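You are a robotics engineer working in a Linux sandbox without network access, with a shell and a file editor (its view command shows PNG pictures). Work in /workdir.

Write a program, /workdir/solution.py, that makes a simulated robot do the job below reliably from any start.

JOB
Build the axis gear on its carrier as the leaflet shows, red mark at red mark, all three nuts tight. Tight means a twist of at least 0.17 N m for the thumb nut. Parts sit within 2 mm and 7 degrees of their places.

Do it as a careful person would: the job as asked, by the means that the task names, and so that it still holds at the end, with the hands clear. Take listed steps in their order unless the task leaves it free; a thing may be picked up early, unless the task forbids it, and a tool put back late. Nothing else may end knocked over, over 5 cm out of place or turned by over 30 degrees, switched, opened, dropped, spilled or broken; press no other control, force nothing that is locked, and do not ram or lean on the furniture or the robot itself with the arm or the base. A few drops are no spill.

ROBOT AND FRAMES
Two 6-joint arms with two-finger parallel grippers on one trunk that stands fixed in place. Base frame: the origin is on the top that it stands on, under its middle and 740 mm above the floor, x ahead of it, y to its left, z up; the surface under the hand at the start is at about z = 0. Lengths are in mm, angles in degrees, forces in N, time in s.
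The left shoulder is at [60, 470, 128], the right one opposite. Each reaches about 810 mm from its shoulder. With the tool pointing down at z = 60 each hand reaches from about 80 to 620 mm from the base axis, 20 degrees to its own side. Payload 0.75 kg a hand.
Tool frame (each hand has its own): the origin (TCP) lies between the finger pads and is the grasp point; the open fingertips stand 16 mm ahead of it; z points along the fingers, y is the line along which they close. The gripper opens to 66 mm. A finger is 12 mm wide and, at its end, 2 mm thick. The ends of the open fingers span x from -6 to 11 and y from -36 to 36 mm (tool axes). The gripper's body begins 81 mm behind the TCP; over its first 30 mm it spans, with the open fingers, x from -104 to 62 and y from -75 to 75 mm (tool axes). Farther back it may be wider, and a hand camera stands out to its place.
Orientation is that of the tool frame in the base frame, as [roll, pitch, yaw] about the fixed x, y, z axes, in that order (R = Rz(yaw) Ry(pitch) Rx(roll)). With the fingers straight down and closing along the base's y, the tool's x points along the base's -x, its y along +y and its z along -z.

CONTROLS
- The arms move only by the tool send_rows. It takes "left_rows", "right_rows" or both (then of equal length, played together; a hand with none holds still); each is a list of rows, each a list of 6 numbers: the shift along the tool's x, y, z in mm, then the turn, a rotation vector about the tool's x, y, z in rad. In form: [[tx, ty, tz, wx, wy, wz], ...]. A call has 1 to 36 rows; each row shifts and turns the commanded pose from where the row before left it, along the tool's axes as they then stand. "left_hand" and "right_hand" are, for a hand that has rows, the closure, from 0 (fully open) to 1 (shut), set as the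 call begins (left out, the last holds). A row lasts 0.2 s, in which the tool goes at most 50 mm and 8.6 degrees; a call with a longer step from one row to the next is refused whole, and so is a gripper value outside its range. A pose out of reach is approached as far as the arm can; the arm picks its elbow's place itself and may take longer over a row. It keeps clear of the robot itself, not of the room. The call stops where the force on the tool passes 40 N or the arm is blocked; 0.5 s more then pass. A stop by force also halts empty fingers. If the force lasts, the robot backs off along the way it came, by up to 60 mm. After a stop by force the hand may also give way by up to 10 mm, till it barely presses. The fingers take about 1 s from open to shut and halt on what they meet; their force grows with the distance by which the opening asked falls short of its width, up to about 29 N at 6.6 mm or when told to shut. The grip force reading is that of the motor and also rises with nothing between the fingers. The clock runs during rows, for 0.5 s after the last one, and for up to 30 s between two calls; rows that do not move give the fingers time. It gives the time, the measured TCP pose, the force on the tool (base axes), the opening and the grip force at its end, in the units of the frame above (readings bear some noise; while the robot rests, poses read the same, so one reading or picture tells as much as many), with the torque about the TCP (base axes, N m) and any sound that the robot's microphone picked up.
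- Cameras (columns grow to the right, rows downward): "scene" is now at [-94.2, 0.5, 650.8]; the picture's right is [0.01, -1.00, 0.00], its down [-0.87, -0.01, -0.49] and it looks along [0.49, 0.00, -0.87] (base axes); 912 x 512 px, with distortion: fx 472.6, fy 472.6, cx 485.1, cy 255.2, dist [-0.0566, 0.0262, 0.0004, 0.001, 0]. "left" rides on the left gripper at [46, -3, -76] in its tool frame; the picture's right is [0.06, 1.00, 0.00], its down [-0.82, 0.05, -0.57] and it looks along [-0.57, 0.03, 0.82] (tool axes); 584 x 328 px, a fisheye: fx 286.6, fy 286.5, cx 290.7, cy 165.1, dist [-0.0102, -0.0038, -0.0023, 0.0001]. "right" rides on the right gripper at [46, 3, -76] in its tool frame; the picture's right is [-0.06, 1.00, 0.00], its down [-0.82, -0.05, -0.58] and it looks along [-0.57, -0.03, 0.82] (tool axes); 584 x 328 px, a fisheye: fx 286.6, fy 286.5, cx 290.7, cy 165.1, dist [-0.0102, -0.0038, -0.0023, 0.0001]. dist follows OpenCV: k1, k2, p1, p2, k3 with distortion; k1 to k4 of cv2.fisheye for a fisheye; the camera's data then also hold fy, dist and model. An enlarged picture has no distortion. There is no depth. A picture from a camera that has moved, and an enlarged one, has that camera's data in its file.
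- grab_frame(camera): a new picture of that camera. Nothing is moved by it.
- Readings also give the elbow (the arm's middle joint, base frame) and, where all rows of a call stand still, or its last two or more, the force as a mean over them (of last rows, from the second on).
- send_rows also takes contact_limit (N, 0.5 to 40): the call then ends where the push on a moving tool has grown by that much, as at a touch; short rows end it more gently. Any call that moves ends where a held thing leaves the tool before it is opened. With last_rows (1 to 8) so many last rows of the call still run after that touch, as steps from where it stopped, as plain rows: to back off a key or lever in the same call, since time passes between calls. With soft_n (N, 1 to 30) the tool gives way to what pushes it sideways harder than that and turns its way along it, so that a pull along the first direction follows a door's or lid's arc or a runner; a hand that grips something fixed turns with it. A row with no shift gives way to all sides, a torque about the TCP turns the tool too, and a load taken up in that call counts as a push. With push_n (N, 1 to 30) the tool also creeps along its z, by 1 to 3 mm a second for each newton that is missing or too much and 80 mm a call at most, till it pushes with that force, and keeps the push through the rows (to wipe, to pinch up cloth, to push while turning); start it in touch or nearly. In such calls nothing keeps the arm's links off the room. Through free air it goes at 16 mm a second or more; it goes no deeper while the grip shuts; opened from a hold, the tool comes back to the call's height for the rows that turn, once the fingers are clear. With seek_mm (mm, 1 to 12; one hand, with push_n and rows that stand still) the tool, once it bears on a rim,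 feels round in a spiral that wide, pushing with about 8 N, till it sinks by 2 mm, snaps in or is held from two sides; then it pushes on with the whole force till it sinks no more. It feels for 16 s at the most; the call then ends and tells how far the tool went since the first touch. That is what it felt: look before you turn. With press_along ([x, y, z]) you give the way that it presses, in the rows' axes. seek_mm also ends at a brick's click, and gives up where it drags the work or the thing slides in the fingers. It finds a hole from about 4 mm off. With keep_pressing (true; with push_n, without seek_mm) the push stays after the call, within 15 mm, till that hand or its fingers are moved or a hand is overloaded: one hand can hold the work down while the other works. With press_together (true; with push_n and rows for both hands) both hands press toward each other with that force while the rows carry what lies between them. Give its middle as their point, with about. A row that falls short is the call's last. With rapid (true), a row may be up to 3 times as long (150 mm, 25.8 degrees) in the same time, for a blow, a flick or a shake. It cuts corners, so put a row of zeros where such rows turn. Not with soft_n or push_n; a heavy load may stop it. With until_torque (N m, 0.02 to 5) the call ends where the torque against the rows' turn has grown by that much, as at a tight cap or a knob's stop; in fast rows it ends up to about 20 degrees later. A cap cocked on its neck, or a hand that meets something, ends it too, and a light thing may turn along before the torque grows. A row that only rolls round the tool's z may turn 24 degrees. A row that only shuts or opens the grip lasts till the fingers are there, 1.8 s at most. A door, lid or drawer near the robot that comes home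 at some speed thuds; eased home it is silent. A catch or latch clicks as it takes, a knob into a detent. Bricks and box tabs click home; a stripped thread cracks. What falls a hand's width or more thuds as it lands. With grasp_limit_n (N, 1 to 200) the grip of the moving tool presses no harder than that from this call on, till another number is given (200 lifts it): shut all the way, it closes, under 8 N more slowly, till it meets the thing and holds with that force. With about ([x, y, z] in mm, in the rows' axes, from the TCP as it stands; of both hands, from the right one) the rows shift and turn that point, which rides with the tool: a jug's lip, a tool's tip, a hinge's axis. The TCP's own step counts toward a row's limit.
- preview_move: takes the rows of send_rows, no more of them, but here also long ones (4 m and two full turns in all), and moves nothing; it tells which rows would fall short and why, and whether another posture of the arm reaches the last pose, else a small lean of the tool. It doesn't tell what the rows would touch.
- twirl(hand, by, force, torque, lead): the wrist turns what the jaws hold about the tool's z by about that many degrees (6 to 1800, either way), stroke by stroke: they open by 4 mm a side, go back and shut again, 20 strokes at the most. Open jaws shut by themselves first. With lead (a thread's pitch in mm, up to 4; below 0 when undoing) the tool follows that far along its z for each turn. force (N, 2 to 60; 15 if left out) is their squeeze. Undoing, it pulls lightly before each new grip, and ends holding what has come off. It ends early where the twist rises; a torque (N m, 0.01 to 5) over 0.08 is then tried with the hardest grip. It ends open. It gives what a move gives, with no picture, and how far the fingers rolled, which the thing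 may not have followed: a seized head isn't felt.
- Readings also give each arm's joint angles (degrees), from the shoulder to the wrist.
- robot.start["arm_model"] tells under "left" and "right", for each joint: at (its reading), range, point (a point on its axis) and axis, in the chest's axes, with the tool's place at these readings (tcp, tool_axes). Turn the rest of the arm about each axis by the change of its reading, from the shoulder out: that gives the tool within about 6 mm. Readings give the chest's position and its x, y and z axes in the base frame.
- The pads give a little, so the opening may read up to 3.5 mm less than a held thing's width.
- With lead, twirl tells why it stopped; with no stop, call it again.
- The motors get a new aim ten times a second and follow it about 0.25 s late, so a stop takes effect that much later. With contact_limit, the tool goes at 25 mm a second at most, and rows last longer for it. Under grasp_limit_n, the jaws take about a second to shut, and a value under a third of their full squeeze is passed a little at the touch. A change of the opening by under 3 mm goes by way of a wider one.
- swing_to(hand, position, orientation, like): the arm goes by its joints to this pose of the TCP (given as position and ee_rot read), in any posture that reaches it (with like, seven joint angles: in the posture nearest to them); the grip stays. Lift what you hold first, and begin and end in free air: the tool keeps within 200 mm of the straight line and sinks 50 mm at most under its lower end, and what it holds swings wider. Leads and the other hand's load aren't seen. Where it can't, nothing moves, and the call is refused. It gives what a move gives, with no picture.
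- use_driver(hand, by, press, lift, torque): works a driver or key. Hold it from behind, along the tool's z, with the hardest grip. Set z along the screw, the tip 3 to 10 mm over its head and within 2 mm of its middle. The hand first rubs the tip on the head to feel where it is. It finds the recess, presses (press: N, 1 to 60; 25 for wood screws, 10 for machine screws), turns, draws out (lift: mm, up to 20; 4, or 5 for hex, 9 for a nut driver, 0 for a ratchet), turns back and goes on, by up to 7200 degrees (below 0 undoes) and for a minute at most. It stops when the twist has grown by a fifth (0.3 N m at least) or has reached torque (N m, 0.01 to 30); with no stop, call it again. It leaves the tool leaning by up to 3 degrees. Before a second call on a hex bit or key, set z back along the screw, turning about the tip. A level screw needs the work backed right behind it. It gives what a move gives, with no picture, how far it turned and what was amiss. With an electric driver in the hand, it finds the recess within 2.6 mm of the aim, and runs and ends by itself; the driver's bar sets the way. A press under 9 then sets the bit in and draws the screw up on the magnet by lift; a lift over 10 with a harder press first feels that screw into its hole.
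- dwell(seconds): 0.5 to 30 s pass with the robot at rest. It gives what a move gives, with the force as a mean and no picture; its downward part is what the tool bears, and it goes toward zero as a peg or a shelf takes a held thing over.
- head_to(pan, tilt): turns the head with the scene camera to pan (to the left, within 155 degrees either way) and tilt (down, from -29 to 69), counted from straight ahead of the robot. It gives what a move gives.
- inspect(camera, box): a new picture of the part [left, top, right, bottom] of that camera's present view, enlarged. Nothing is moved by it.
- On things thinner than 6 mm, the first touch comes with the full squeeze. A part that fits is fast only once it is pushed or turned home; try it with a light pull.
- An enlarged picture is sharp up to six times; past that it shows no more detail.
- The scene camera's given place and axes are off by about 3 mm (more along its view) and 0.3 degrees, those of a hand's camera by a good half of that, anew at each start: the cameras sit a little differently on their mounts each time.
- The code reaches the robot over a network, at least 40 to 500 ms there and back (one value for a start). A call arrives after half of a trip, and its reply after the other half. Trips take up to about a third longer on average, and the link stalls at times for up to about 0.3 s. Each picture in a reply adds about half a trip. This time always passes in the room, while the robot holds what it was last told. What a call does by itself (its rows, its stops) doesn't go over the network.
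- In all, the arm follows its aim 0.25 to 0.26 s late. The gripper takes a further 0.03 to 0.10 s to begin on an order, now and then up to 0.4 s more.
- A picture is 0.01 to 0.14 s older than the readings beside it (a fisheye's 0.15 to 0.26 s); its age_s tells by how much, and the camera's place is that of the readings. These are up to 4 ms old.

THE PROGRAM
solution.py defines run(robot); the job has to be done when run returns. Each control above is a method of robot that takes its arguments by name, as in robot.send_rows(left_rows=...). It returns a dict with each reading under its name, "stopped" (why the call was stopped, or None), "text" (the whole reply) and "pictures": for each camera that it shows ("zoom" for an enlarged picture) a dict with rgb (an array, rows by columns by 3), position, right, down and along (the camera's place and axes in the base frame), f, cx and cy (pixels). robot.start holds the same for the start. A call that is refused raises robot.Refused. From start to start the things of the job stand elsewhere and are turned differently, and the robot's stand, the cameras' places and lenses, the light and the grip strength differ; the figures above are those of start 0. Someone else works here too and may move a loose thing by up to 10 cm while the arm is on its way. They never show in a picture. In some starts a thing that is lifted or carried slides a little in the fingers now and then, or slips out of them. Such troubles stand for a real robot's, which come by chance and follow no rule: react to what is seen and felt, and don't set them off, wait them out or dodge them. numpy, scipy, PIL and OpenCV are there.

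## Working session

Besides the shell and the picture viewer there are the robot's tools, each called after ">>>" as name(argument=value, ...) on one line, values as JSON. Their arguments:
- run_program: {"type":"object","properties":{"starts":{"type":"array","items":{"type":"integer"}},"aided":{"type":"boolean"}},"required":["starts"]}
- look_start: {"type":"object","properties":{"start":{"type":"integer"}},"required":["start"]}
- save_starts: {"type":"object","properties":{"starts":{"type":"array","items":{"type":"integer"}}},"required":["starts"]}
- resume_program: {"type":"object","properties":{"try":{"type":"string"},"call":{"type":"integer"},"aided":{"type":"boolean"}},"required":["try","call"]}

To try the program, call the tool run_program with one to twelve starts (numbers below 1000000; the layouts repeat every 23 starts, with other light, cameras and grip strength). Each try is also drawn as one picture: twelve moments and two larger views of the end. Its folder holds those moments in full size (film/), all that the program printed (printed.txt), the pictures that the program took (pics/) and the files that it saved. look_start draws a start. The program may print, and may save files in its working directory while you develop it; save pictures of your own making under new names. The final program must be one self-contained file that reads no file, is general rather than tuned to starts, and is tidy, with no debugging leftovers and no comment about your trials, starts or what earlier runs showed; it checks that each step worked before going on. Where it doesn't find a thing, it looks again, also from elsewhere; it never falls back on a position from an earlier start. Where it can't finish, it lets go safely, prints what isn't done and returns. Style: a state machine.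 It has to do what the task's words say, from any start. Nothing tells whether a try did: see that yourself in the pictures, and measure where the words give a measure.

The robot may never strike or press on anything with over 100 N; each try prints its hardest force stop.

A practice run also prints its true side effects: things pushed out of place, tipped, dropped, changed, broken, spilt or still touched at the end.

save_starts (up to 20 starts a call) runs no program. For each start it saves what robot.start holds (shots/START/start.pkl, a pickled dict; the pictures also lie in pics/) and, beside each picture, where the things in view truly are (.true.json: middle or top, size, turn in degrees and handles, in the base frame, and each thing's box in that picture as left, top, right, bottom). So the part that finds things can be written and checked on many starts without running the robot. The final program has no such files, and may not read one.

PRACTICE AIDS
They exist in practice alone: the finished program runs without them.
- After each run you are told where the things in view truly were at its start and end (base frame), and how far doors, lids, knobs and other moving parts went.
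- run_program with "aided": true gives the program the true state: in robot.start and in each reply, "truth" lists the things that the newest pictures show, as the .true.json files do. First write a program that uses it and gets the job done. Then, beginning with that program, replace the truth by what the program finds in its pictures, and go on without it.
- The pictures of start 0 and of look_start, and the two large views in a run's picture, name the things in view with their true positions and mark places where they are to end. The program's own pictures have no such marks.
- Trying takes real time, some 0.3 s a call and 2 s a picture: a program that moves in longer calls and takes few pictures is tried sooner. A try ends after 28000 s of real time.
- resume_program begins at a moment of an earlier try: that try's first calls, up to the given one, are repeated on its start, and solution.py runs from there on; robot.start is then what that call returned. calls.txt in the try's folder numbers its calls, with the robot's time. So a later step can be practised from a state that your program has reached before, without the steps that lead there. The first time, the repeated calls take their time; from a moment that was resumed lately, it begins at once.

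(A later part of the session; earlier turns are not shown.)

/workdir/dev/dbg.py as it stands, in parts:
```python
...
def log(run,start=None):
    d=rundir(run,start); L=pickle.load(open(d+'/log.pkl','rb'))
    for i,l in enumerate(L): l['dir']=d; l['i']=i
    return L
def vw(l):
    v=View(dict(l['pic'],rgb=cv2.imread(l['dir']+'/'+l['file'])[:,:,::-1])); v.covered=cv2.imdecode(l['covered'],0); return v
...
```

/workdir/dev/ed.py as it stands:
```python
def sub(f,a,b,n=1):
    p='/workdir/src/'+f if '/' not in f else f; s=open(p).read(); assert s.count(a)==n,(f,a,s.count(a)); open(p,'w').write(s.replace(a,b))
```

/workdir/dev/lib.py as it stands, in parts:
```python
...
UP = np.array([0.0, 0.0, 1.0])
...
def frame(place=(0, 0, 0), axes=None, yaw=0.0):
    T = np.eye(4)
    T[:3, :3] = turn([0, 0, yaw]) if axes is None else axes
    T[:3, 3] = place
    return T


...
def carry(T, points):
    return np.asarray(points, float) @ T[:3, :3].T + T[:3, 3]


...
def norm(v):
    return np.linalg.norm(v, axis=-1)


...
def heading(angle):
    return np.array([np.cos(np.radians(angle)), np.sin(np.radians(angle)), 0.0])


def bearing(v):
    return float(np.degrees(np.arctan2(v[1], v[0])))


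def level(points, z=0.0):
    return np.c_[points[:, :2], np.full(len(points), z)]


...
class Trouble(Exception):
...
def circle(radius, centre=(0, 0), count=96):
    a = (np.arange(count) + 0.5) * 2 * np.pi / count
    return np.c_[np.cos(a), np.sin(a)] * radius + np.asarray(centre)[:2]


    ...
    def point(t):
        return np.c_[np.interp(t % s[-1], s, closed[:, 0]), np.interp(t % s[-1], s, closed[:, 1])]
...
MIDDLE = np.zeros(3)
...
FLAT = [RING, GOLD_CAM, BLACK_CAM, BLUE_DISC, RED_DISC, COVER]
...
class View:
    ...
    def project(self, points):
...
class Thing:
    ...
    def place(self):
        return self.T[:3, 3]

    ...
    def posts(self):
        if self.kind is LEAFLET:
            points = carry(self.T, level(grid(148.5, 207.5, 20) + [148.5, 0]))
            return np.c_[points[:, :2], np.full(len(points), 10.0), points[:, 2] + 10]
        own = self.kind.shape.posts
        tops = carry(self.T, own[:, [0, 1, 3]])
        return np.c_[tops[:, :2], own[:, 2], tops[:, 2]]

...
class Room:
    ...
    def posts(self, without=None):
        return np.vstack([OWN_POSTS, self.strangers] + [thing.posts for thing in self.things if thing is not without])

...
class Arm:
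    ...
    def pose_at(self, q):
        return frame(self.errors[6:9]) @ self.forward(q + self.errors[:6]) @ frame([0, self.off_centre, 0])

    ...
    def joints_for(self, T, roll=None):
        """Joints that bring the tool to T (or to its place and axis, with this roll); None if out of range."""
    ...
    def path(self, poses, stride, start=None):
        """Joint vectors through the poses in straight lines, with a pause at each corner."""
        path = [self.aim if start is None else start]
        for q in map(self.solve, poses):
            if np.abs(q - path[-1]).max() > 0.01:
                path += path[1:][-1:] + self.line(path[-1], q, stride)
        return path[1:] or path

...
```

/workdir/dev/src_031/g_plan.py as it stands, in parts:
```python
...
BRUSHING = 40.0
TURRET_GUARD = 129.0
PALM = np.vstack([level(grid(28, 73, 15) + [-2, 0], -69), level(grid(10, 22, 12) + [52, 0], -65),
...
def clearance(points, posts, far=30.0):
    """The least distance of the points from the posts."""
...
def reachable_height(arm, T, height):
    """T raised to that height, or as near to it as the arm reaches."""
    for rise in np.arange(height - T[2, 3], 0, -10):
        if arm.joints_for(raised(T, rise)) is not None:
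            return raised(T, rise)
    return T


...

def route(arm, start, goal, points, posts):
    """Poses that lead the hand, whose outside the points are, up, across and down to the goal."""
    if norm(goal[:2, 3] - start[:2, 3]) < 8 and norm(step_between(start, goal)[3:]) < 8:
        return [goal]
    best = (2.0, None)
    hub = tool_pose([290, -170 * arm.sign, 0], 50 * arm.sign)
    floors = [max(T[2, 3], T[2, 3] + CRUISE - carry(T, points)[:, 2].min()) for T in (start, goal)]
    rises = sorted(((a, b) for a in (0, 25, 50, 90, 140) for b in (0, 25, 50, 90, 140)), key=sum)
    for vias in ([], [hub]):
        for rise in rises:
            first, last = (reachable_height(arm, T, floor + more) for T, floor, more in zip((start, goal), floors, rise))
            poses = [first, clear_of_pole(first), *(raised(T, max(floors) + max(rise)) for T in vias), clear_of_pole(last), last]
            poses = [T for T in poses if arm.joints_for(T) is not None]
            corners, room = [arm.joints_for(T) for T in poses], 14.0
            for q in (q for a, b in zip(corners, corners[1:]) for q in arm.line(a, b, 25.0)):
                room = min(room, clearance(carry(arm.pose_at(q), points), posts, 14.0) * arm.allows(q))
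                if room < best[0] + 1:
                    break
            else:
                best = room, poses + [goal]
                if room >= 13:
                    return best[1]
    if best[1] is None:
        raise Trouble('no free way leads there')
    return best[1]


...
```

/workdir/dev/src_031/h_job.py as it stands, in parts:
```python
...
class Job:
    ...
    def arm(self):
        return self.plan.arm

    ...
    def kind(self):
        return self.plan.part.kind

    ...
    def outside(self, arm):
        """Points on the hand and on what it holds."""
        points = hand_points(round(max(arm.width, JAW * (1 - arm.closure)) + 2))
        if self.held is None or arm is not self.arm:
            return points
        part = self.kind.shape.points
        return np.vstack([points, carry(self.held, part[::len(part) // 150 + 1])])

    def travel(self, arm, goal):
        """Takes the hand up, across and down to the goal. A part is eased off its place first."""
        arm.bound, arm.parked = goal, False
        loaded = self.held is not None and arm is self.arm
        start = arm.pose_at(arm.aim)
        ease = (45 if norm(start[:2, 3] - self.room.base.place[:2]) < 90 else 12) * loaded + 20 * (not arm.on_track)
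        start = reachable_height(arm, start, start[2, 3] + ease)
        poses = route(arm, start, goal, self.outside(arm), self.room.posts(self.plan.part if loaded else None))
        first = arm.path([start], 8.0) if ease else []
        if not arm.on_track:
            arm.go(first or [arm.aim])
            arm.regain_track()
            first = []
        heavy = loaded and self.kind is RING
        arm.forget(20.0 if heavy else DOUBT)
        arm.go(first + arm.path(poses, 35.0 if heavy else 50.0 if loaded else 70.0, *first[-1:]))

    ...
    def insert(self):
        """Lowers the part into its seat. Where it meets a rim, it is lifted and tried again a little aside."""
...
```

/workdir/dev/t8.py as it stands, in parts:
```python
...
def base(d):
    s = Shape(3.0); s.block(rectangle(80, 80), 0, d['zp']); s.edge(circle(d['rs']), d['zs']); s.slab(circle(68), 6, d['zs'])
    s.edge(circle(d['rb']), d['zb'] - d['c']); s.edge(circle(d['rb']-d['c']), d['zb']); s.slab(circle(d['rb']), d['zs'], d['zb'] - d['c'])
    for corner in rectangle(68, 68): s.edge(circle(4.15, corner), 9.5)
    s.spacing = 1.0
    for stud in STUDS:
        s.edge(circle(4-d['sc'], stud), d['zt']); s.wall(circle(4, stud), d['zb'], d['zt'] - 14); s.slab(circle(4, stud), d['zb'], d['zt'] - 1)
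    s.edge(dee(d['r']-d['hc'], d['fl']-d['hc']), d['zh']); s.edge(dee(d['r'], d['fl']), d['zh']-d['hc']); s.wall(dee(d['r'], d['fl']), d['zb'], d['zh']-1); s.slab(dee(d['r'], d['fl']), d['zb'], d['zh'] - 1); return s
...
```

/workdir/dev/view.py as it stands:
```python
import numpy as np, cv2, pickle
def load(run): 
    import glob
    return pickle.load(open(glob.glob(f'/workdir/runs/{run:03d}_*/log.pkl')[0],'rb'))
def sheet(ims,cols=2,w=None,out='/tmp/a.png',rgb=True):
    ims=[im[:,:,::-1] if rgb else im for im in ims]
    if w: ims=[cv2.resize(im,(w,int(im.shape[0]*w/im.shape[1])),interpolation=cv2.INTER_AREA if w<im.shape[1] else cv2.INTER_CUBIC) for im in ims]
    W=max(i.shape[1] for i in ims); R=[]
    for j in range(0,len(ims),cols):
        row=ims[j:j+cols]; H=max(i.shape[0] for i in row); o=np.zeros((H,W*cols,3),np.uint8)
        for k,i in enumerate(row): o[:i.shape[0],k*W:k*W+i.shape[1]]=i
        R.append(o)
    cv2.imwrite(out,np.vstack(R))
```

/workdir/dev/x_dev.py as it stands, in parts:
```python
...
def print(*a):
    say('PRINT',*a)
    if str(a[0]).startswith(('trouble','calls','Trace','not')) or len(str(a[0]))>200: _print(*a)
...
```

```bash
cd /workdir; cat src/d_pictures.py; cat dev/t74.py dev/ckl.py dev/mk.py dev/build.py
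```

```text
# ---------------------------------------------------------------- pictures

EDGE = 3.0


class View:
    """A picture with its lens and the pose (T) that its camera is taken to have."""

    def __init__(self, picture):
        self.rgb = np.ascontiguousarray(picture['rgb'])
        self.size = np.array(self.rgb.shape[1::-1])
        self.focal = np.array([picture['f'], picture.get('fy', picture['f'])], float)
        self.centre = np.array([picture['cx'], picture['cy']], float)
        self.model, self.dist = picture.get('model'), picture.get('dist')
        axes = np.array([picture['right'], picture['down'], picture['along']], float).T
        self.T = frame(picture['position'], Rotation.from_matrix(axes).as_matrix())
        self.covered = np.zeros(self.rgb.shape[:2], np.uint8)

    @functools.lru_cache(5)
    def tone(self):
        return np.sqrt(self.rgb.astype(np.float32) + 6) * 16

    def project(self, points):
        p = carry(inv(self.T), points)
        if self.model == 'fisheye':
            r = np.maximum(norm(p[..., :2]), 1e-9)
            a = np.arctan2(r, p[..., 2])
            xy = p[..., :2] * (a * np.polyval(np.r_[self.dist[::-1], 1], a * a) / r)[..., None]
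        else:
            xy = p[..., :2] / np.maximum(p[..., 2:], 1e-3)
            if self.model is not None:
                k1, k2, p1, p2, k3 = self.dist
                x, y = xy[..., 0], xy[..., 1]
                r = x * x + y * y
                xy = np.stack([x * k + 2 * p1 * x * y + p2 * (r + 2 * x * x),
                               y * k + p1 * (r + 2 * y * y) + 2 * p2 * x * y], -1)
        return xy * self.focal + self.centre

    def cover(self, points):
        """Blanks the hull of these points out of the picture."""
        hull = cv2.convexHull(np.clip(self.project(points), -3000, 3000).astype(np.int32))
        cv2.fillConvexPoly(self.covered, hull, 255)

    def inside(self, pixels, margin=3):
        ok = ((pixels > margin) & (pixels < self.size - 1 - margin)).all(-1)
        ok &= self.sample(pixels, self.covered) == 0
        if self.model == 'fisheye':
            ok &= norm((pixels - self.centre) / self.focal) < 0.98
        return ok

    def box(self, place, radius, aspect=1.0):
        """The box to enlarge so as to see a ball of that radius."""
        half = np.clip(radius * self.focal[0] / norm(place - self.T[:3, 3]), 24, self.size[1] / 2) * np.array([aspect, 1])
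        middle = np.clip(self.project(np.asarray(place, float)), half, self.size - half)
        return [float(v) for v in np.r_[middle - half, middle + half]]

    @staticmethod
    def sample(pixels, image, blend=cv2.INTER_LINEAR):
        count = pixels.size // 2
        rows = np.zeros((count // 1024 + 1, 1024, 2), np.float32)
        rows.reshape(-1, 2)[:count] = pixels.reshape(-1, 2)
        out = cv2.remap(image, rows, None, blend, borderMode=cv2.BORDER_REPLICATE)
        return out.reshape(-1, *image.shape[2:])[:count].reshape(pixels.shape[:-1] + image.shape[2:])

    def in_sight(self, points, bodies):
        """Which of the points none of the bodies (shape, pose) hides."""
        seen = np.ones(len(points), bool)
        for shape, pose in bodies:
            back = inv(pose)
            seen[seen] = ~shape.hides(carry(back, points[seen]), carry(back, self.T[:3, 3]))
        return seen

    def visible_edges(self, bodies, T, others=(), anywhere=False):
        """Edge points and directions, in the frame T, of bodies (shape, pose in T) that nothing hides."""
        placed = [(shape, T @ pose) for shape, pose in bodies]
        eye = self.T[:3, 3]
        points, tangents = [], []
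        for shape, pose in placed:
            p, t = shape.edges(carry(inv(pose), eye))
            points.append(carry(pose, p))
            tangents.append(t @ pose[:3, :3].T)
        points, tangents = np.vstack(points), np.vstack(tangents)
        keep = np.flatnonzero(self.inside(self.project(points)) | anywhere)
        keep = keep[self.in_sight(points[keep], placed + list(others))]
        return carry(inv(T), points[keep]), tangents[keep] @ T[:3, :3]

    def across(self, points, tangents):
        """Pixels of edge points and the picture's directions along and across them."""
        pixels = self.project(points)
        along = unit(self.project(points + 0.05 * tangents) - pixels)
        return pixels, along, along[..., ::-1] * [1, -1]

    def profiles(self, points, tangents, reach):
        """Edge strength on a line across each edge point, for whole pixels from -reach to reach."""
        pixels, along, normal = self.across(points, tangents)
        s = np.arange(-reach - 2, reach + 3)
        grid = (pixels[:, None, None] + normal[:, None, None] * s[:, None, None]
                + along[:, None, None] * np.array([-2, -1, 0, 1, 2])[:, None])
        line = self.sample(grid, self.tone()).mean(2)
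        slope = (2 * (line[:, 3:-1] - line[:, 1:-3]) + line[:, 4:] - line[:, :-4]) / 8
        return pixels, normal, norm(slope)

    @functools.lru_cache(6)
    def grain(self, sigma):
        """For each pixel, how clearly an edge runs by and which way (as the doubled angle of its normal)."""
        smooth = cv2.GaussianBlur(self.tone(), (0, 0), sigma)
        gx, gy = (cv2.Sobel(smooth, cv2.CV_32F, *order) * (max(1.0, sigma) / 8) for order in ((1, 0), (0, 1)))
        xx, yy, xy = (cv2.transform(a * b, np.ones((1, 3))) for a, b in ((gx, gx), (gy, gy), (gx, gy)))
        return cv2.GaussianBlur(np.dstack([xx - yy, 2 * xy]) / (xx + yy + EDGE ** 2)[..., None], (0, 0), sigma)


def spots(reach, cell):
    """Level shifts on a grid within the reach."""
    line = np.arange(-(reach // cell), reach // cell + 1) * cell
    shifts = np.stack(np.meshgrid(line, line, [0.0]), -1).reshape(-1, 3)
    return shifts[norm(shifts) <= reach]


def spun(T, yaws):
    """T turned about its own z by each of the yaws."""
    return [T @ frame(yaw=yaw) for yaw in yaws]


def sweep(view, bodies, poses, shifts, cell, others=(), count=1, apart=6.0, in_part=False):
    """The best of the poses, each tried at all the shifts, with their scores. In part, what is out of view does not count."""
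    blur = cell * view.focal[0] / norm(poses[0][:3, 3] + shifts.mean(0) - view.T[:3, 3])
    field = view.grain(round(max(2.0, 1.2 * blur)) / 3)
    scores = np.zeros((len(poses), len(shifts)))
    for pose, score in zip(poses, scores):
        points, tangents = view.visible_edges(bodies, frame(shifts.mean(0)) @ pose, others, anywhere=True)
        stride = len(points) // 160 + 1
        points, tangents = carry(pose, points[::stride]), tangents[::stride] @ pose[:3, :3].T
        for first in range(0, len(shifts) * (len(points) > 0), 250):
            pixels, _, normal = view.across(points + shifts[first:first + 250, None], tangents)
            a, b = np.moveaxis(view.sample(pixels, field), -1, 0)
            x, y = np.moveaxis(normal, -1, 0)
            seen = view.inside(pixels)
            score[first:first + 250] = ((a * (x * x - y * y) + b * 2 * x * y) * seen).mean(1) / (seen.mean(1) + 0.1) ** in_part
    best, found = scores.max(0), []
    while len(found) < count and best.max() > 0:
        k = best.argmax()
        found.append((best[k], frame(shifts[k]) @ poses[scores[:, k].argmax()]))
        best[norm(shifts - shifts[k]) < apart] = 0
    return found


def nearest_edges(strength, width):
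    """For each profile the offset and the clearness of its best peak near the middle."""
    reach = strength.shape[1] // 2
    a, b, c = strength[:, :-2], strength[:, 1:-1], strength[:, 2:]
    s = np.arange(1 - reach, reach)
    clear = b * b / (b * b + EDGE ** 2) * ((b >= a) & (b > c))
    best = (clear * b ** 0.3 * np.exp(-0.5 * (s / width[:, None]) ** 2)).argmax(1)
    k = np.arange(len(best))
    a, b, c = a[k, best], b[k, best], c[k, best]
    return s[best] + np.clip(0.5 * (a - c) / np.minimum(a - 2 * b + c, -1e-6), -0.5, 0.5), clear[k, best]


class Fit:
    """The pose T of some bodies that lays their edges on those of the views."""

    def __init__(self, views, bodies, start, spread, others=(), widths=(2.0, 1.0, 0.5, 0.25), prior=None):
        T, prior = start, start if prior is None else prior
        hold = np.diag(1 / np.maximum(np.asarray(spread, float), 1e-3) ** 2)
        self.T, self.share, self.count, self.info = T, 0.0, 0, hold
        for width in widths:
            seen = [(view, *view.visible_edges(bodies, T, others)) for view in views]
            seen = [item for item in seen if len(item[1]) > 3]
            if not seen:
                return
            for _ in range(3):
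                J, r, clear, tolerance = map(np.concatenate, zip(*(self.match(*item, T, width) for item in seen)))
                step, offset = np.zeros(6), step_between(prior, T)
                for _ in range(4):
                    agree = clear / (1 + ((r - J @ step) / tolerance) ** 2) ** 2
                    w = agree / (2 * tolerance) ** 2
                    self.info = J.T @ (J * w[:, None]) + hold
                    step = np.linalg.solve(self.info, J.T @ (w * r) - hold @ offset)
                T = nudge(T, step)
        self.T, self.share, self.count = T, float(agree.mean()), len(agree)

    @staticmethod
    def match(view, points, tangents, T, width):
        world = carry(T, points)
        scale = view.focal[0] / norm(world - view.T[:3, 3])
        width = np.maximum(width * scale, 1.0)
        pixels, normal, strength = view.profiles(world, tangents @ T[:3, :3].T, int(2 * width.max()) + 2)
        offset, clear = nearest_edges(strength, width)
        J = np.stack([((view.project(carry(nudge(T, d), points)) - pixels) * normal).sum(1) / 0.01
                      for d in np.eye(6) * 0.01], 1)
        return J, offset, clear, width * 0.8


def best_fit(view, kind, poses, shifts, spread, others, trust=1.0):
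    """The best fit of a part, begun from the first and likeliest of the poses, and from what a near and a wide sweep find."""
    spread = np.array(spread) * [1, 1, 1, 1, 1, bool(kind.period)]
    starts = poses[:1]
    for some_poses, some_shifts, count in ((poses[:3], shifts[norm(shifts) < 4.5], 2), (poses, shifts, 5)):
        starts += [T for _, T in sweep(view, kind.body, some_poses, some_shifts, 1, others, count, 2.2, in_part=True)]
    fits = [Fit([view], kind.body, T, spread, others, (1.5, 0.7, 0.3, 0.2)) for T in starts]
    return max(fits, key=lambda fit: fit.share - trust * norm(step_between(poses[0], fit.T).reshape(2, 3)) @ [0.007, 0.004])
from ckl import *
import sys
for run,st,call in [eval(a) for a in sys.argv[1:]]:
    job=ck(run,st,call,'bring'); arm=job.arm; print(run,st,'part',job.plan.part.place,'grip',job.plan.grip.width,job.plan.grip.lean)
    def go(path,dragging=True):
        for i,q in enumerate([arm.aim]+path):
            T=arm.pose_at(q); P=carry(T@job.held,job.kind.shape.points); H=carry(T,hand_points(33)); r=norm(P[:,:2]-arm.shoulder[:2]); k=r.argmin()
            print(i,T[:3,3].round(),'q',q.round(),'part min r %.0f z %.0f'%(r[k],P[k,2]),'hand min r %.0f'%norm(H[:,:2]-arm.shoulder[:2]).min())
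        raise SystemExit
    arm.go=go
    try: job.bring()
    except SystemExit: pass
    nx=ck(run,st,call+1,'recover'); a=nx.arm; print('stopped at',a.pose[:3,3].round(),a.q.round(),a.reply['left_contact_force'],a.reply['text'][-400:])
"""offline loader of checkpoints: from ckl import *; job=ck(run,start,call)"""
import glob,io,zlib,pickle,build
open('/workdir/dev/lib.py','w').write(build.source())
from dbg import *
class FakeRobot:
    Refused=KeyError; n=0
def _revive(o,memo):
    if id(o) in memo: return memo[id(o)]
    if isinstance(o,dict) and '__cls__' in o:
        x=memo[id(o)]=object.__new__(getattr(lib,o['__cls__'])); x.__dict__.update({k:_revive(v,memo) for k,v in o.items() if k!='__cls__'}); return x
    if type(o) is list: x=memo[id(o)]=[]; x.extend(_revive(v,memo) for v in o); return x
    if type(o) is tuple: return tuple(_revive(v,memo) for v in o)
    return o
def ck(run,start,call,state="*"):
    job=_ck(run,start,call,state)
    for a in job.arms: a.__dict__.setdefault("bound",a.read); a.__dict__.setdefault("off_centre",0.); a.__dict__.setdefault("mishaps",[])
    return job
def _ck(run,start,call,state):
    f=sorted(glob.glob(rundir(run,start)+'/ck/%04d_%s.pkl'%(call,state)))[0]
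    class U(pickle.Unpickler):
        def persistent_load(s,p): return FakeRobot() if p=='robot' else KN[p[1]]
    raw=U(io.BytesIO(zlib.decompress(open(f,'rb').read()))).load(); return _revive(dict(raw)['job'],{})
"""python mk.py [RUN[_START] CALL] [--stop EXPR] [--at STATE] [--x file]: dev build, optionally resuming a checkpoint"""
import sys,glob,re,argparse,build
ap=argparse.ArgumentParser(); ap.add_argument('run',nargs='?'); ap.add_argument('call',nargs='?',type=int); ap.add_argument('--stop'); ap.add_argument('--at'); ap.add_argument('--x'); a=ap.parse_args()
s=build.source(); open('/workdir/dev/lib.py','w').write(s)
job=s[s.index('    # states'):]; job=job[:job.index('\ndef run(')] if '\ndef run(' in job else job
states=sorted(set(re.findall(r'def (\w+)\(self\):',job))&set(re.findall(r'self\.(\w+)\b(?![(.\[])',s)+['begin']))
ck=None
if a.run:
    r=a.run.split('_'); d=sorted(glob.glob('/workdir/runs/%03d_start%s'%(int(r[0]),r[1] if len(r)>1 else '*')))[0]
    ck=sorted(glob.glob(d+'/ck/%04d_*.pkl'%a.call),key=lambda f:__import__('os').path.getmtime(f))[0]; print(ck)
s+='\n\nSTATES=%r\nRESUME=%r\nAT=%r\n'%(states,ck,a.at)+('STOP=lambda job,name: %s\n'%a.stop if a.stop else '')
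if a.x: s+=open('/workdir/dev/'+a.x).read()
s+=open('/workdir/dev/x_dev.py').read()
open('/workdir/solution.py','w').write(s); compile(s,'s','exec'); print(states)
import glob,sys
def source(): return '\n\n'.join(open(f).read() for f in sorted(glob.glob('/workdir/src/*.py')))
if __name__=='__main__':
    s=source(); open('/workdir/dev/lib.py','w').write(s)
    for f in sys.argv[1:]: s+='\n\n'+open('/workdir/dev/'+f).read()
    open('/workdir/solution.py','w').write(s); compile(s,'s','exec'); print(len(s.splitlines()),'lines')
```

```bash
cd /workdir; ls runs | tail -30; ls runs/028_start178 runs/028_start178/v | head -60; ls shots | head -40; cat dev/dbg.py
```

```text
028_start176
028_start177
028_start178
028_start179
028_start180
028_start181
029_start0
029_start1
029_start2
029_start3
029_start4
029_start5
029_start6
029_start7
030_start182
030_start183
030_start184
030_start185
030_start186
030_start187
030_start188
030_start189
031_start182
031_start183
031_start184
031_start185
031_start186
031_start187
031_start188
031_start189
runs/028_start178:
calls.txt
ck
film
film.png
log.pkl
pics
printed.txt
solution.py
trace.txt
v

runs/028_start178/v:
0000_survey.jpg
0001_survey.jpg
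0002_survey.jpg
0003_survey.jpg
0004_survey.jpg
0005_survey.jpg
0006_survey.jpg
0007_survey.jpg
0008_survey.jpg
0009_survey.jpg
0010_survey.jpg
0011_survey.jpg
0012_survey.jpg
0013_calibrate_ring.jpg
0014_calibrate_ring.jpg
0015_calibrate_ring.jpg
0016_calibrate_ring.jpg
0017_calibrate_ring.jpg
0018_calibrate_ring.jpg
0019_calibrate_ring.jpg
0020_calibrate_ring.jpg
0021_calibrate_ring.jpg
0022_calibrate_ring.jpg
0023_approach_ring.jpg
0024_bring_ring.jpg
0025_insert_ring.jpg
0026_check_ring.jpg
0027_check_ring.jpg
0028_approach_ring.jpg
0029_bring_ring.jpg
0030_insert_ring.jpg
0031_check_ring.jpg
0032_approach_gold_cam.jpg
0033_bring_gold_cam.jpg
0034_insert_gold_cam.jpg
0035_check_gold_cam.jpg
0036_approach_blue_disc.jpg
0037_survey.jpg
0038_survey.jpg
0039_survey.jpg
0040_survey.jpg
0041_survey.jpg
0042_survey.jpg
0043_survey.jpg
0044_survey.jpg
0045_survey.jpg
0046_survey.jpg
0
1
10
11
12
13
14
15
16
17
18
19
2
20
21
22
23
24
3
4
5
6
7
8
9
import pickle,glob,json,numpy as np,cv2
from view import sheet,load
import lib; from lib import *
np.set_printoptions(suppress=True,linewidth=200,precision=2)
def draw(view, bodies, T, others=(), zoom=1, img=None, colour=(0, 255, 0),gamma=1):
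    if img is None:
        img = cv2.resize(view.rgb, None, fx=zoom, fy=zoom, interpolation=cv2.INTER_CUBIC)
        if gamma!=1: img=((img/255.)**gamma*255).astype(np.uint8)
    p, _ = view.visible_edges(bodies, T, others)
    for u in (view.project(carry(T, p)) + 0.5) * zoom - 0.5:
        cv2.circle(img, tuple(np.round(u * 16).astype(int)), 12, colour, -1, cv2.LINE_AA, 4)
    return img
def truth(k): return json.load(open(f'/workdir/shots/{k%23}/pics/000_scene.true.json'))['things']
def rundir(run,start=None): return sorted(glob.glob(f'/workdir/runs/{run:03d}_start{"*" if start is None else start}'))[0]
def log(run,start=None):
    d=rundir(run,start); L=pickle.load(open(d+'/log.pkl','rb'))
    for i,l in enumerate(L): l['dir']=d; l['i']=i
    return L
def vw(l):
    v=View(dict(l['pic'],rgb=cv2.imread(l['dir']+'/'+l['file'])[:,:,::-1])); v.covered=cv2.imdecode(l['covered'],0); return v
def shade(v,img=None):
    img=(v.rgb if img is None else img).copy(); m=cv2.resize(v.covered,img.shape[1::-1])
    cv2.drawContours(img,cv2.findContours(m,cv2.RETR_LIST,cv2.CHAIN_APPROX_SIMPLE)[0],-1,(255,0,255),1); return img
def scatter(x,y,c,title,yr=None,w=330,h=280):
    im=np.full((h,w,3),255,np.uint8); x=np.array(x,float); y=np.array(y,float); x0,x1=x.min(),x.max()+1e-9; y0,y1=yr or (y.min(),y.max())
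    P=lambda a,b:(int(35+(a-x0)/(x1-x0)*(w-45)),int(h-20-(b-y0)/(y1-y0)*(h-40)))
    for g in np.linspace(y0,y1,11): cv2.line(im,P(x0,g),P(x1,g),(215,)*3); cv2.putText(im,'%.1f'%g,(0,P(0,g)[1]+4),0,.38,(0,0,0))
    for a,b,k in zip(x,y,c): cv2.circle(im,P(a,b),2,k,-1)
    cv2.putText(im,'%s  x %.2f..%.2f'%(title,x0,x1),(35,12),0,.42,(0,0,0)); return im
KN={x.name:x for x in vars(lib).values() if isinstance(x,Kind)}
def named(L): return [(KN[n].shape,T) for n,T in L if n]
def show(run,start,ids,cols=3,w=500,fits=True,gamma=1):
    L=log(run,start); ims=[]
    for i in ids:
        v=vw(L[i]); img=shade(v); img=((img/255.)**gamma*255).astype(np.uint8)
        for f,c in zip(L[i]['fits'][-3:] if fits else [],[(0,255,0),(255,255,0),(0,255,255)]): img=draw(v,named(f['bodies']),f['T'],named(f['others']),img=img,colour=c)
        cv2.putText(img,'%d %s'%(i,L[i]['tag']),(5,20),0,.7,(255,255,255),2); ims.append(img)
    sheet(ims,cols,w)
def show2(items,cols=3,w=560,gamma=.8,last=2,start=False):
    ims=[]
    for run,st,ids in items:
        L=log(run,st)
        for i in ids:
            v=vw(L[i]); img=shade(v); img=((img/255.)**gamma*255).astype(np.uint8)
            for f in L[i]['fits'][-last:] if last else []:
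                base=f['bodies'][0][0]=='base'; img=draw(v,named(f['bodies']),f['T'],named(f['others']),img=img,colour=(0,255,255) if base else (0,255,0))
                if start and not base: img=draw(v,named(f['bodies']),f['start'],named(f['others']),img=img,colour=(255,0,0))
            cv2.putText(img,'%d/%d %s'%(st,i,L[i]['tag']),(5,20),0,.7,(255,255,255),2); ims.append(img)
    sheet(ims,cols,w)
```

View /workdir/start0/pics/000_scene.png

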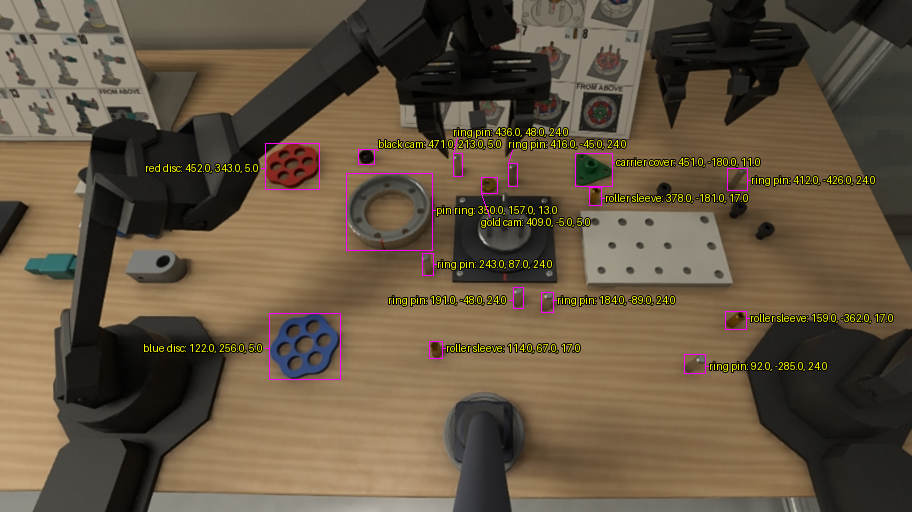

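```bash
cd /workdir/dev; grep -n "blue\|left the\|leaves\|stopped" ../runs/030_start182/trace.txt | head -40; cat ../runs/030_start182/printed.txt | head -30; ls ../runs/030_start182/ck | head -40; ls ../runs/030_start182/film ../runs/031_start182/film
```

```text
5:[19 8]     fit blue disc share 0.77 n 690 [-0.27 -0.02 -0.16 -0.03  0.03 -1.34]
82:[19 8]   FOUND red disc 432 380 0 s0.91 | blue disc 199 440 0 s0.91 | sleeve 547 -215 0 s0.85 | cover 150 54 0 s0.84 | sleeve 409 -237 0 s0.83 | black cam 385 229 0 s0.82 | gold cam 325 355 0 s0.80 | thumb nut 182 -353 0 s0.79 | thumb nut 160 -230 0 s0.78 | pin 482 -247 0 s0.75 | pin 428 -152 0 s0.74 | pin 375 -358 0 s0.74 | pin 379 -123 0 s0.73 | pin 385 -86 0 s0.72 | pin 440 34 0 s0.72 | sleeve 419 -85 0 s0.68 | ring 178 219 0 s0.61 | thumb nut 332 -309 4 s0.60 | pin 464 -88 0 s0.60 || rest lying pin 0.43
122:[74 86]     fit blue disc share 0.77 n 690 [-0.27 -0.03 -0.16 -0.03  0.03 -1.34]
197:[74 86]   FOUND red disc 432 380 0 s0.91 | blue disc 199 440 0 s0.90 | sleeve 547 -215 0 s0.85 | cover 150 54 0 s0.85 | ring 231 139 5 s0.83 | black cam 385 229 0 s0.83 | sleeve 409 -237 0 s0.83 | gold cam 324 355 0 s0.80 | thumb nut 182 -353 0 s0.79 | thumb nut 160 -230 0 s0.77 | pin 428 -152 0 s0.75 | pin 482 -247 0 s0.75 | pin 375 -358 0 s0.74 | pin 379 -123 0 s0.73 | pin 440 34 0 s0.72 | pin 385 -86 0 s0.72 | sleeve 419 -85 0 s0.68 | pin 464 -88 0 s0.61 | thumb nut 332 -309 4 s0.60 || rest lying pin 0.53 lying pin 0.43
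242:[116 159]     fit blue disc share 0.77 n 690 [-0.27 -0.02 -0.16 -0.03  0.03 -1.34]
309:[116 159]   FOUND red disc 432 380 0 s0.91 | blue disc 199 440 0 s0.90 | sleeve 547 -215 0 s0.85 | cover 150 54 0 s0.85 | black cam 385 229 0 s0.83 | sleeve 409 -237 0 s0.82 | gold cam 288 215 0 s0.80 | thumb nut 182 -353 0 s0.79 | thumb nut 160 -230 0 s0.77 | pin 482 -247 0 s0.75 | pin 428 -152 0 s0.75 | pin 375 -358 0 s0.74 | pin 379 -123 0 s0.73 | pin 385 -86 0 s0.72 | pin 440 34 0 s0.71 | sleeve 419 -85 0 s0.68 | pin 464 -88 0 s0.61 | thumb nut 332 -309 4 s0.60 || rest lying pin 0.43
338:[133 202] == choose blue disc
339:[133 202] == approach blue disc left lean -10 cost 6.9  blue disc [198.9 439.6   0. ]
341:[136 207]     best blue disc share 0.54 n 296 [ 1.04  0.36 -0.42 -0.04  0.04  0.09] rivals 
342:[136 207]     fit blue disc share 0.59 n 295 [ 0.08 -0.05 -0.16 -0.49  0.57 -0.26]
343:[136 207] == grasp blue disc
346:[139 213]   TEXT send_rows stopped in row 8 (left hand): the held thing left the tool; the commanded pose is now the measured one | left joints allow a turn about the tool's z of: [150.0, -190.0] / stopped in row 8 (left hand): the held thing left the tool; the commanded pose is now the measured one
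347:[139 213] PRINT trouble: the left arm fell short: stopped in row 8 (left hand): the held thing left the tool; the commanded pose is now the measured one
348:[139 213] == recover blue disc
350:[140 215] == survey blue disc
351:[157 220]     fit blue disc share 0.76 n 647 [-0.01  0.03 -0.14 -0.02  0.04  0.49]
418:[157 220]   FOUND red disc 432 380 0 s0.91 | blue disc 206 435 0 s0.91 | sleeve 547 -215 0 s0.85 | cover 150 54 0 s0.85 | sleeve 409 -237 0 s0.82 | black cam 385 229 0 s0.82 | thumb nut 182 -353 0 s0.79 | thumb nut 160 -230 0 s0.77 | pin 482 -247 0 s0.75 | pin 428 -152 0 s0.75 | pin 375 -358 0 s0.74 | pin 379 -123 0 s0.73 | pin 385 -86 0 s0.72 | pin 440 34 0 s0.72 | sleeve 419 -85 0 s0.68 | pin 464 -88 0 s0.61 | thumb nut 332 -309 4 s0.60 || rest lying pin 0.43
419:[157 220] == calibrate blue disc
420:[157 220] == search blue disc
421:[157 220] == choose blue disc
422:[157 220] == approach blue disc left lean 0 cost 5.7  blue disc [205.61 434.73   0.  ]
424:[160 246]     best blue disc share 0.66 n 293 [ 1.18 -0.06 -0.67 -0.02  0.08  0.03] rivals 
425:[160 246]     fit blue disc share 0.68 n 293 [-0.    0.01  0.03 -0.06  0.28 -0.05]
426:[160 246] == grasp blue disc
429:[162 250] == bring blue disc
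431:[165 256]     best blue disc share 0.62 n 251 [  5.06  -0.17  -7.17  -1.05 -14.53   0.71] rivals 0.19@6 0.25@2 0.21@6 0.23@4
433:[165 256] == insert blue disc
438:[170 267]     best blue disc share 0.56 n 236 [-0.39 -0.    0.28 -0.24  1.    0.15] rivals 0.38@1 0.23@2
442:[172 272] == release blue disc
444:[174 275] == check blue disc
447:[176 276]     best blue disc share 0.53 n 319 [-0.44 -0.55 -0.05  0.03  0.02  0.61] rivals 
448:[176 276]   SEAT blue disc [-0.44 -0.55 -0.05  0.03  0.02  0.61]
trouble: injected drop ring
trouble: injected drop gold cam
trouble: the left arm fell short: stopped in row 8 (left hand): the held thing left the tool; the commanded pose is now the measured one
trouble: injected drop red disc
trouble: injected drop cover
calls 271 real 766 s left 14
0000_begin.pkl
0005_survey.pkl
0019_calibrate.pkl
0050_approach.pkl
0050_choose.pkl
0050_search.pkl
0053_grasp.pkl
0058_recover.pkl
0059_survey.pkl
0074_approach.pkl
0074_calibrate.pkl
0074_choose.pkl
0074_search.pkl
0077_grasp.pkl
0079_bring.pkl
0082_insert.pkl
0088_release.pkl
0090_check.pkl
0092_approach.pkl
0092_choose.pkl
0095_grasp.pkl
0100_recover.pkl
0101_survey.pkl
0116_approach.pkl
0116_calibrate.pkl
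0116_choose.pkl
0116_search.pkl
0119_grasp.pkl
0121_bring.pkl
0124_insert.pkl
0129_release.pkl
0131_check.pkl
0133_approach.pkl
0133_choose.pkl
0136_grasp.pkl
0139_recover.pkl
0140_survey.pkl
0157_approach.pkl
0157_calibrate.pkl
0157_choose.pkl
../runs/030_start182/film:
00_0s.png
01_36s.png
02_60s.png
03_76s.png
04_112s.png
05_138s.png
06_180s.png
07_213s.png
08_259s.png
09_304s.png
10_380s.png
11_424s.png

../runs/031_start182/film:
00_0s.png
01_46s.png
02_65s.png
03_87s.png
04_127s.png
05_175s.png
06_223s.png
07_276s.png
08_322s.png
09_383s.png
10_441s.png
11_528s.png
```

```bash
cd /workdir/dev; python - <<'E'
import json,glob,numpy as np
for k in range(23):
    t=json.load(open(f'/workdir/shots/{k}/pics/000_scene.true.json'))['things']
    out=[]
    for x in t:
        p=np.array(x.get('middle',x.get('top')))
        for s in (470,-470):
            r=np.hypot(p[0]-60,p[1]-s)
            if r<235: out.append('%s(%d,%d) r%d'%(x['name'],p[0],p[1],r))
    print(k,out)
E
```

```text
Traceback (most recent call last):
  File "<stdin>", line 8, in <module>
IndexError: too many indices for array: array is 0-dimensional, but 1 were indexed
```

```bash
cd /workdir/dev; python - <<'E'
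import json,glob,numpy as np
t=json.load(open(f'/workdir/shots/0/pics/000_scene.true.json'))['things']
print(t[0])
for k in range(23):
    t=json.load(open(f'/workdir/shots/{k}/pics/000_scene.true.json'))['things']
    out=[]
    for x in t:
        p=next((np.array(v) for kk,v in x.items() if kk.startswith(('middle','top')) and np.ndim(v)==1),None)
        if p is None: continue
        for s in (470,-470):
            r=np.hypot(p[0]-60,p[1]-s)
            if r<235: out.append('%s(%d,%d) r%d'%(x['name'],p[0],p[1],r))
    print(k,out)
E
python t74.py 30,182,137 2>&1 | tail -30; ls ../runs/030_start182/ck | sed -n 33,50p
```

```text
{'name': 'pin ring', 'centre': [350.0, 157.0, 13.0], 'size': [136.0, 136.0, 25.0], 'yaw': -92.0, 'tilt': 0, 'foot_top_z': [0.0, 25.0], 'box': [346, 173, 432, 250]}
0 []
1 []
2 []
3 []
4 []
5 []
6 []
7 []
8 []
9 []
10 []
11 []
12 []
13 []
14 []
15 []
16 []
17 []
18 []
19 []
20 []
21 []
22 []
Traceback (most recent call last):
  File "/workdir/dev/t74.py", line 4, in <module>
    job=ck(run,st,call,'bring'); arm=job.arm; print(run,st,'part',job.plan.part.place,'grip',job.plan.grip.width,job.plan.grip.lean)
  File "/workdir/dev/ckl.py", line 15, in ck
    job=_ck(run,start,call,state)
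  File "/workdir/dev/ckl.py", line 19, in _ck
    f=sorted(glob.glob(rundir(run,start)+'/ck/%04d_%s.pkl'%(call,state)))[0]
      ~~~~~~~~~~~~~~~~~~~~~~~~~~~~~~~~~~~~~~~~~~~~~~~~~~~~~~~~~~~~~~~~~~~^^^
IndexError: list index out of range
0133_approach.pkl
0133_choose.pkl
0136_grasp.pkl
0139_recover.pkl
0140_survey.pkl
0157_approach.pkl
0157_calibrate.pkl
0157_choose.pkl
0157_search.pkl
0160_grasp.pkl
0162_bring.pkl
0165_insert.pkl
0172_release.pkl
0174_check.pkl
0176_approach.pkl
0176_choose.pkl
0179_grasp.pkl
0181_bring.pkl
```

View /workdir/runs/030_start182/film/07_213s.png

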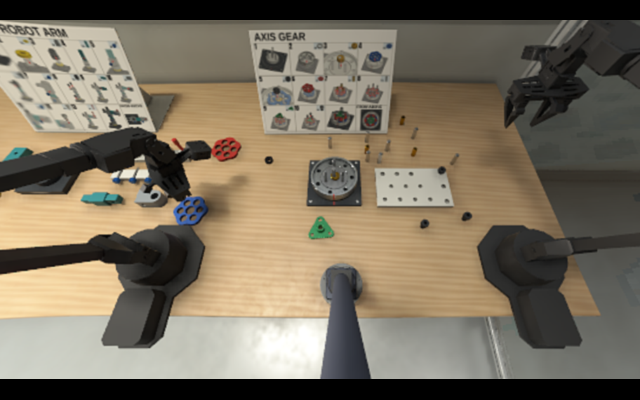

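```bash
cd /workdir/dev; python - <<'E'
from dbg import *
L=log(30,182)
ims=[]
for i in (4,8):
    v=vw(L[i]); img=((v.rgb/255.)**0.5*255).astype(np.uint8)
    for r,z in ((103,5),(71,79)):
        for u in v.project(level(circle(r,(60,470)),z)): cv2.circle(img,tuple(np.round(u).astype(int)),1,(0,255,0),-1)
    ims.append(img)
print([(l['i'],l['tag']) for l in L if 'blue' in l['tag']])
for l in L:
    if l['tag'].startswith('approach_blue') or l['tag'].startswith('approach blue'):
        v=vw(l); ims.append(((v.rgb/255.)**0.5*255).astype(np.uint8))
sheet(ims,2,800)
E
```

```text
[(59, 'approach_blue disc'), (73, 'approach_blue disc'), (74, 'bring_blue disc'), (75, 'insert_blue disc'), (76, 'check_blue disc')]
```

View /tmp/a.png

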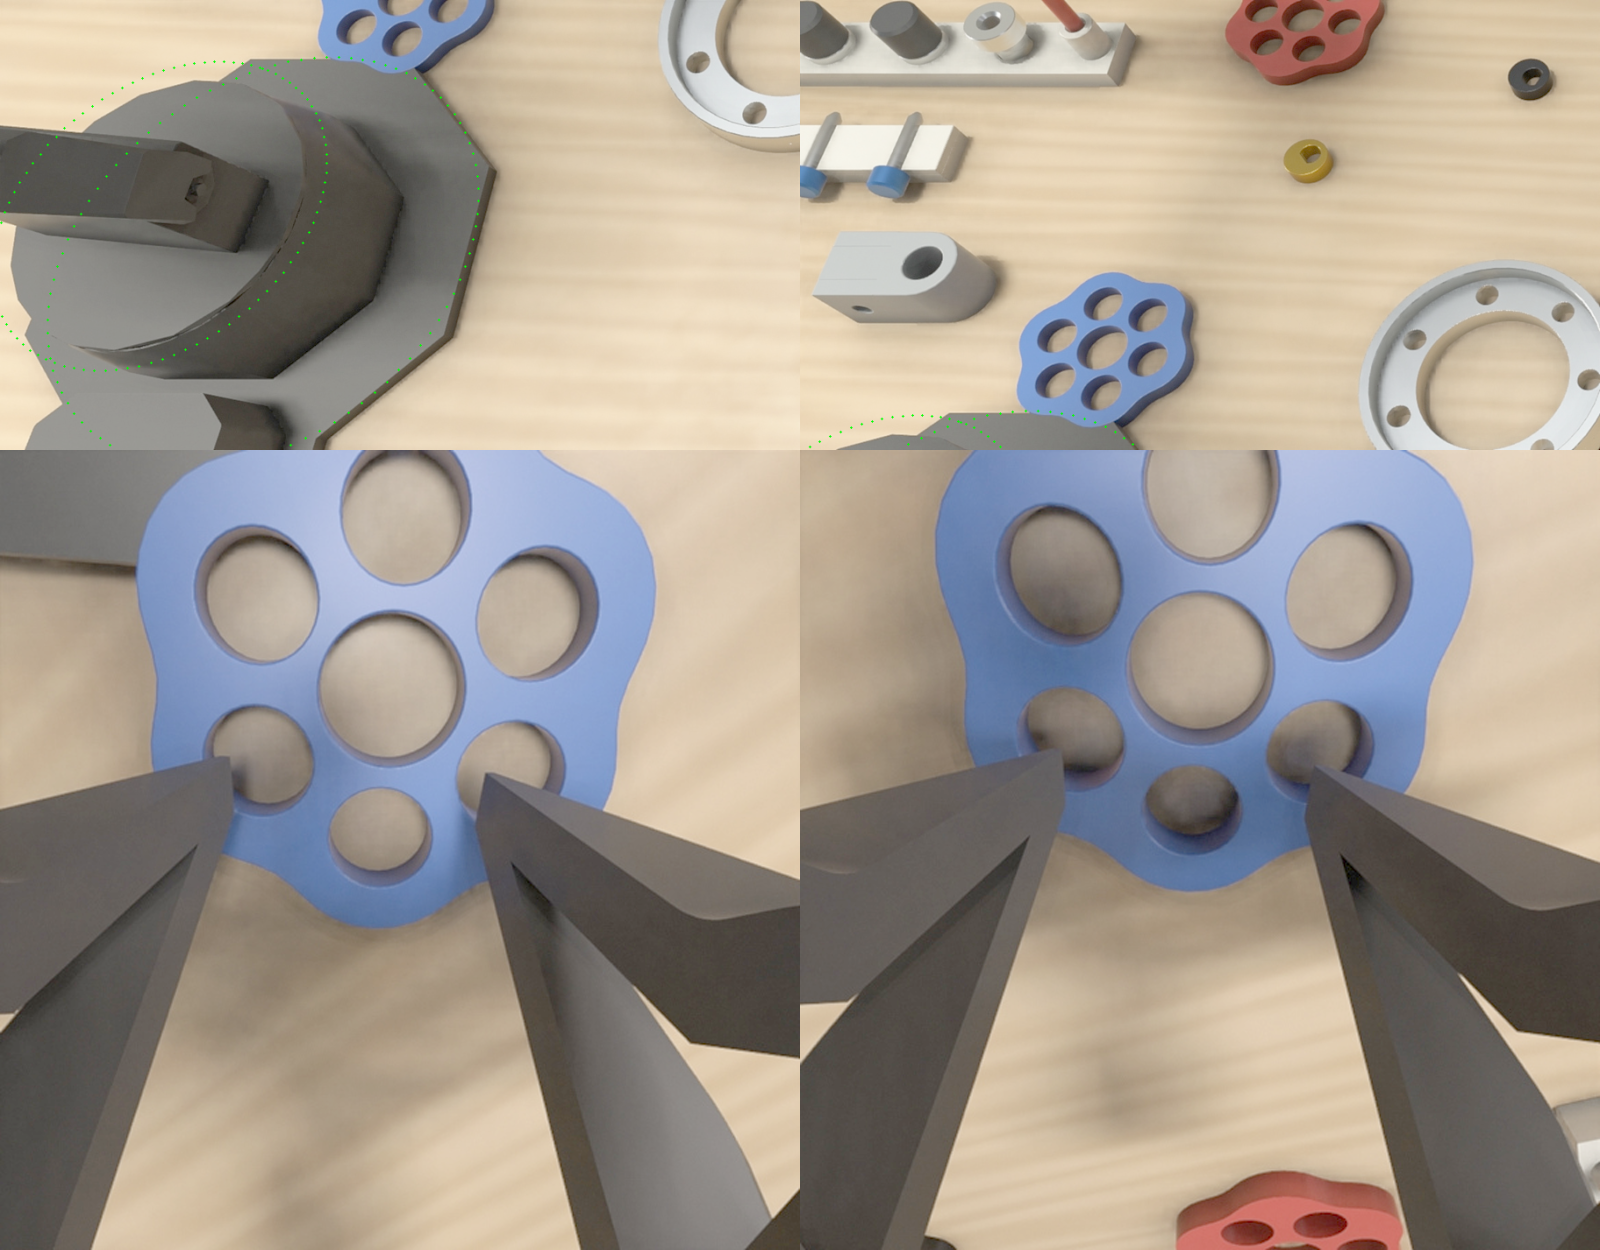

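```bash
cd /workdir/dev; python - <<'E'
import json,glob,numpy as np
for k in range(23):
    t=json.load(open(f'/workdir/shots/{k}/pics/000_scene.true.json'))['things']
    out=[]
    for x in t:
        p=x['centre']
        for s in (470,-470):
            r=np.hypot(p[0]-60,p[1]-s)-max(x['size'][:2])/2
            if r<175: out.append('%s(%d,%d) gap%d'%(x['name'],p[0],p[1],r))
    print(k,out)
E
python - <<'E'
import sys; sys.path.insert(0,'/workdir/dev')
from ed import sub
sub('g_plan.py','''def route(arm, start, goal, points, posts):''','''def clear_of_turret(arm, T, load, points, posts):
    """T, moved outward by the freest way if the points of the load would rise close by the arm's own shoulder."""
    nearest = min(carry(T, load) - arm.shoulder, key=lambda point: norm(point[:2]))
    lack = LOAD_GUARD - norm(nearest[:2])
    shifts = [heading(bearing(nearest) + a) * lack / heading(a)[0] + UP * z for z in (4, 16) for a in (0, -25, 25, -50, 50)]
    shifts = [shift for shift in shifts if lack > 5 and arm.joints_for(frame(shift) @ T) is not None]
    return frame(max(shifts, default=MIDDLE, key=lambda shift: min(
        clearance(carry(T, points) + shift * share, posts, 9.0) for share in (0.5, 0.75, 1)))) @ T


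def route(arm, start, goal, points, posts):''')
sub('g_plan.py','TURRET_GUARD = 129.0','TURRET_GUARD, LOAD_GUARD = 129.0, 150.0')
sub('h_job.py','''        start = arm.pose_at(arm.aim)
        ease = (45 if norm(start[:2, 3] - self.room.base.place[:2]) < 90 else 12) * loaded + 20 * (not arm.on_track)
        start = reachable_height(arm, start, start[2, 3] + ease)
        poses = route(arm, start, goal, self.outside(arm), self.room.posts(self.plan.part if loaded else None))
        first = arm.path([start], 8.0) if ease else []
''','''        here, points, posts = arm.pose_at(arm.aim), self.outside(arm), self.room.posts(self.plan.part if loaded else None)
        ease = (45 if norm(here[:2, 3] - self.room.base.place[:2]) < 90 else 12) * loaded + 20 * (not arm.on_track)
        starts = [reachable_height(arm, here, here[2, 3] + ease)]
        if loaded and self.kind in FLAT:
            starts.append(clear_of_turret(arm, starts[0], carry(self.held, self.kind.shape.points), points, posts))
        poses = route(arm, starts[-1], goal, points, posts)
        first = arm.path(starts, 8.0) if ease else []
''')
E
ls ../runs/028_start178/ck | head -40;  ls ../runs/031_start182/ck | grep bring
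```

```text
0 ['blue disc(122,256) gap174', 'roller sleeve(159,-362) gap139']
1 ['pin ring(193,273) gap169', 'blue disc(282,463) gap173']
2 []
3 []
4 ['pin ring(89,275) gap129', 'blue disc(229,420) gap127']
5 ['black cam(103,349) gap115']
6 ['blue disc(163,286) gap162']
7 ['blue disc(213,485) gap105']
8 ['blue disc(227,380) gap141', 'roller sleeve(212,-390) gap164']
9 []
10 []
11 ['blue disc(173,331) gap130', 'ring pin(58,-298) gap166']
12 ['blue disc(165,297) gap153']
13 ['blue disc(152,291) gap152']
14 ['blue disc(164,307) gap144', 'roller sleeve(209,-510) gap147', 'carrier cover(114,-314) gap130']
15 ['roller sleeve(167,-348) gap155']
16 ['pin ring(140,253) gap163']
17 ['blue disc(202,427) gap99']
18 ['pin ring(128,268) gap145']
19 []
20 ['roller sleeve(142,-338) gap148']
21 ['blue disc(201,441) gap95']
22 ['blue disc(95,302) gap123']
0000_begin.pkl
0005_survey.pkl
0019_calibrate.pkl
0050_approach.pkl
0050_choose.pkl
0050_search.pkl
0053_grasp.pkl
0055_bring.pkl
0058_insert.pkl
0064_release.pkl
0066_check.pkl
0071_approach.pkl
0071_choose.pkl
0074_grasp.pkl
0076_bring.pkl
0079_insert.pkl
0086_release.pkl
0088_check.pkl
0090_approach.pkl
0090_choose.pkl
0093_grasp.pkl
0095_bring.pkl
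0098_insert.pkl
0103_release.pkl
0105_check.pkl
0107_approach.pkl
0107_choose.pkl
0110_grasp.pkl
0112_bring.pkl
0113_recover.pkl
0114_survey.pkl
0131_approach.pkl
0131_calibrate.pkl
0131_choose.pkl
0131_search.pkl
0134_recover.pkl
0135_survey.pkl
0150_approach.pkl
0150_calibrate.pkl
0150_choose.pkl
0122_bring.pkl
0140_bring.pkl
0159_bring.pkl
0183_bring.pkl
0208_bring.pkl
0225_bring.pkl
0267_bring.pkl
0308_bring.pkl
```

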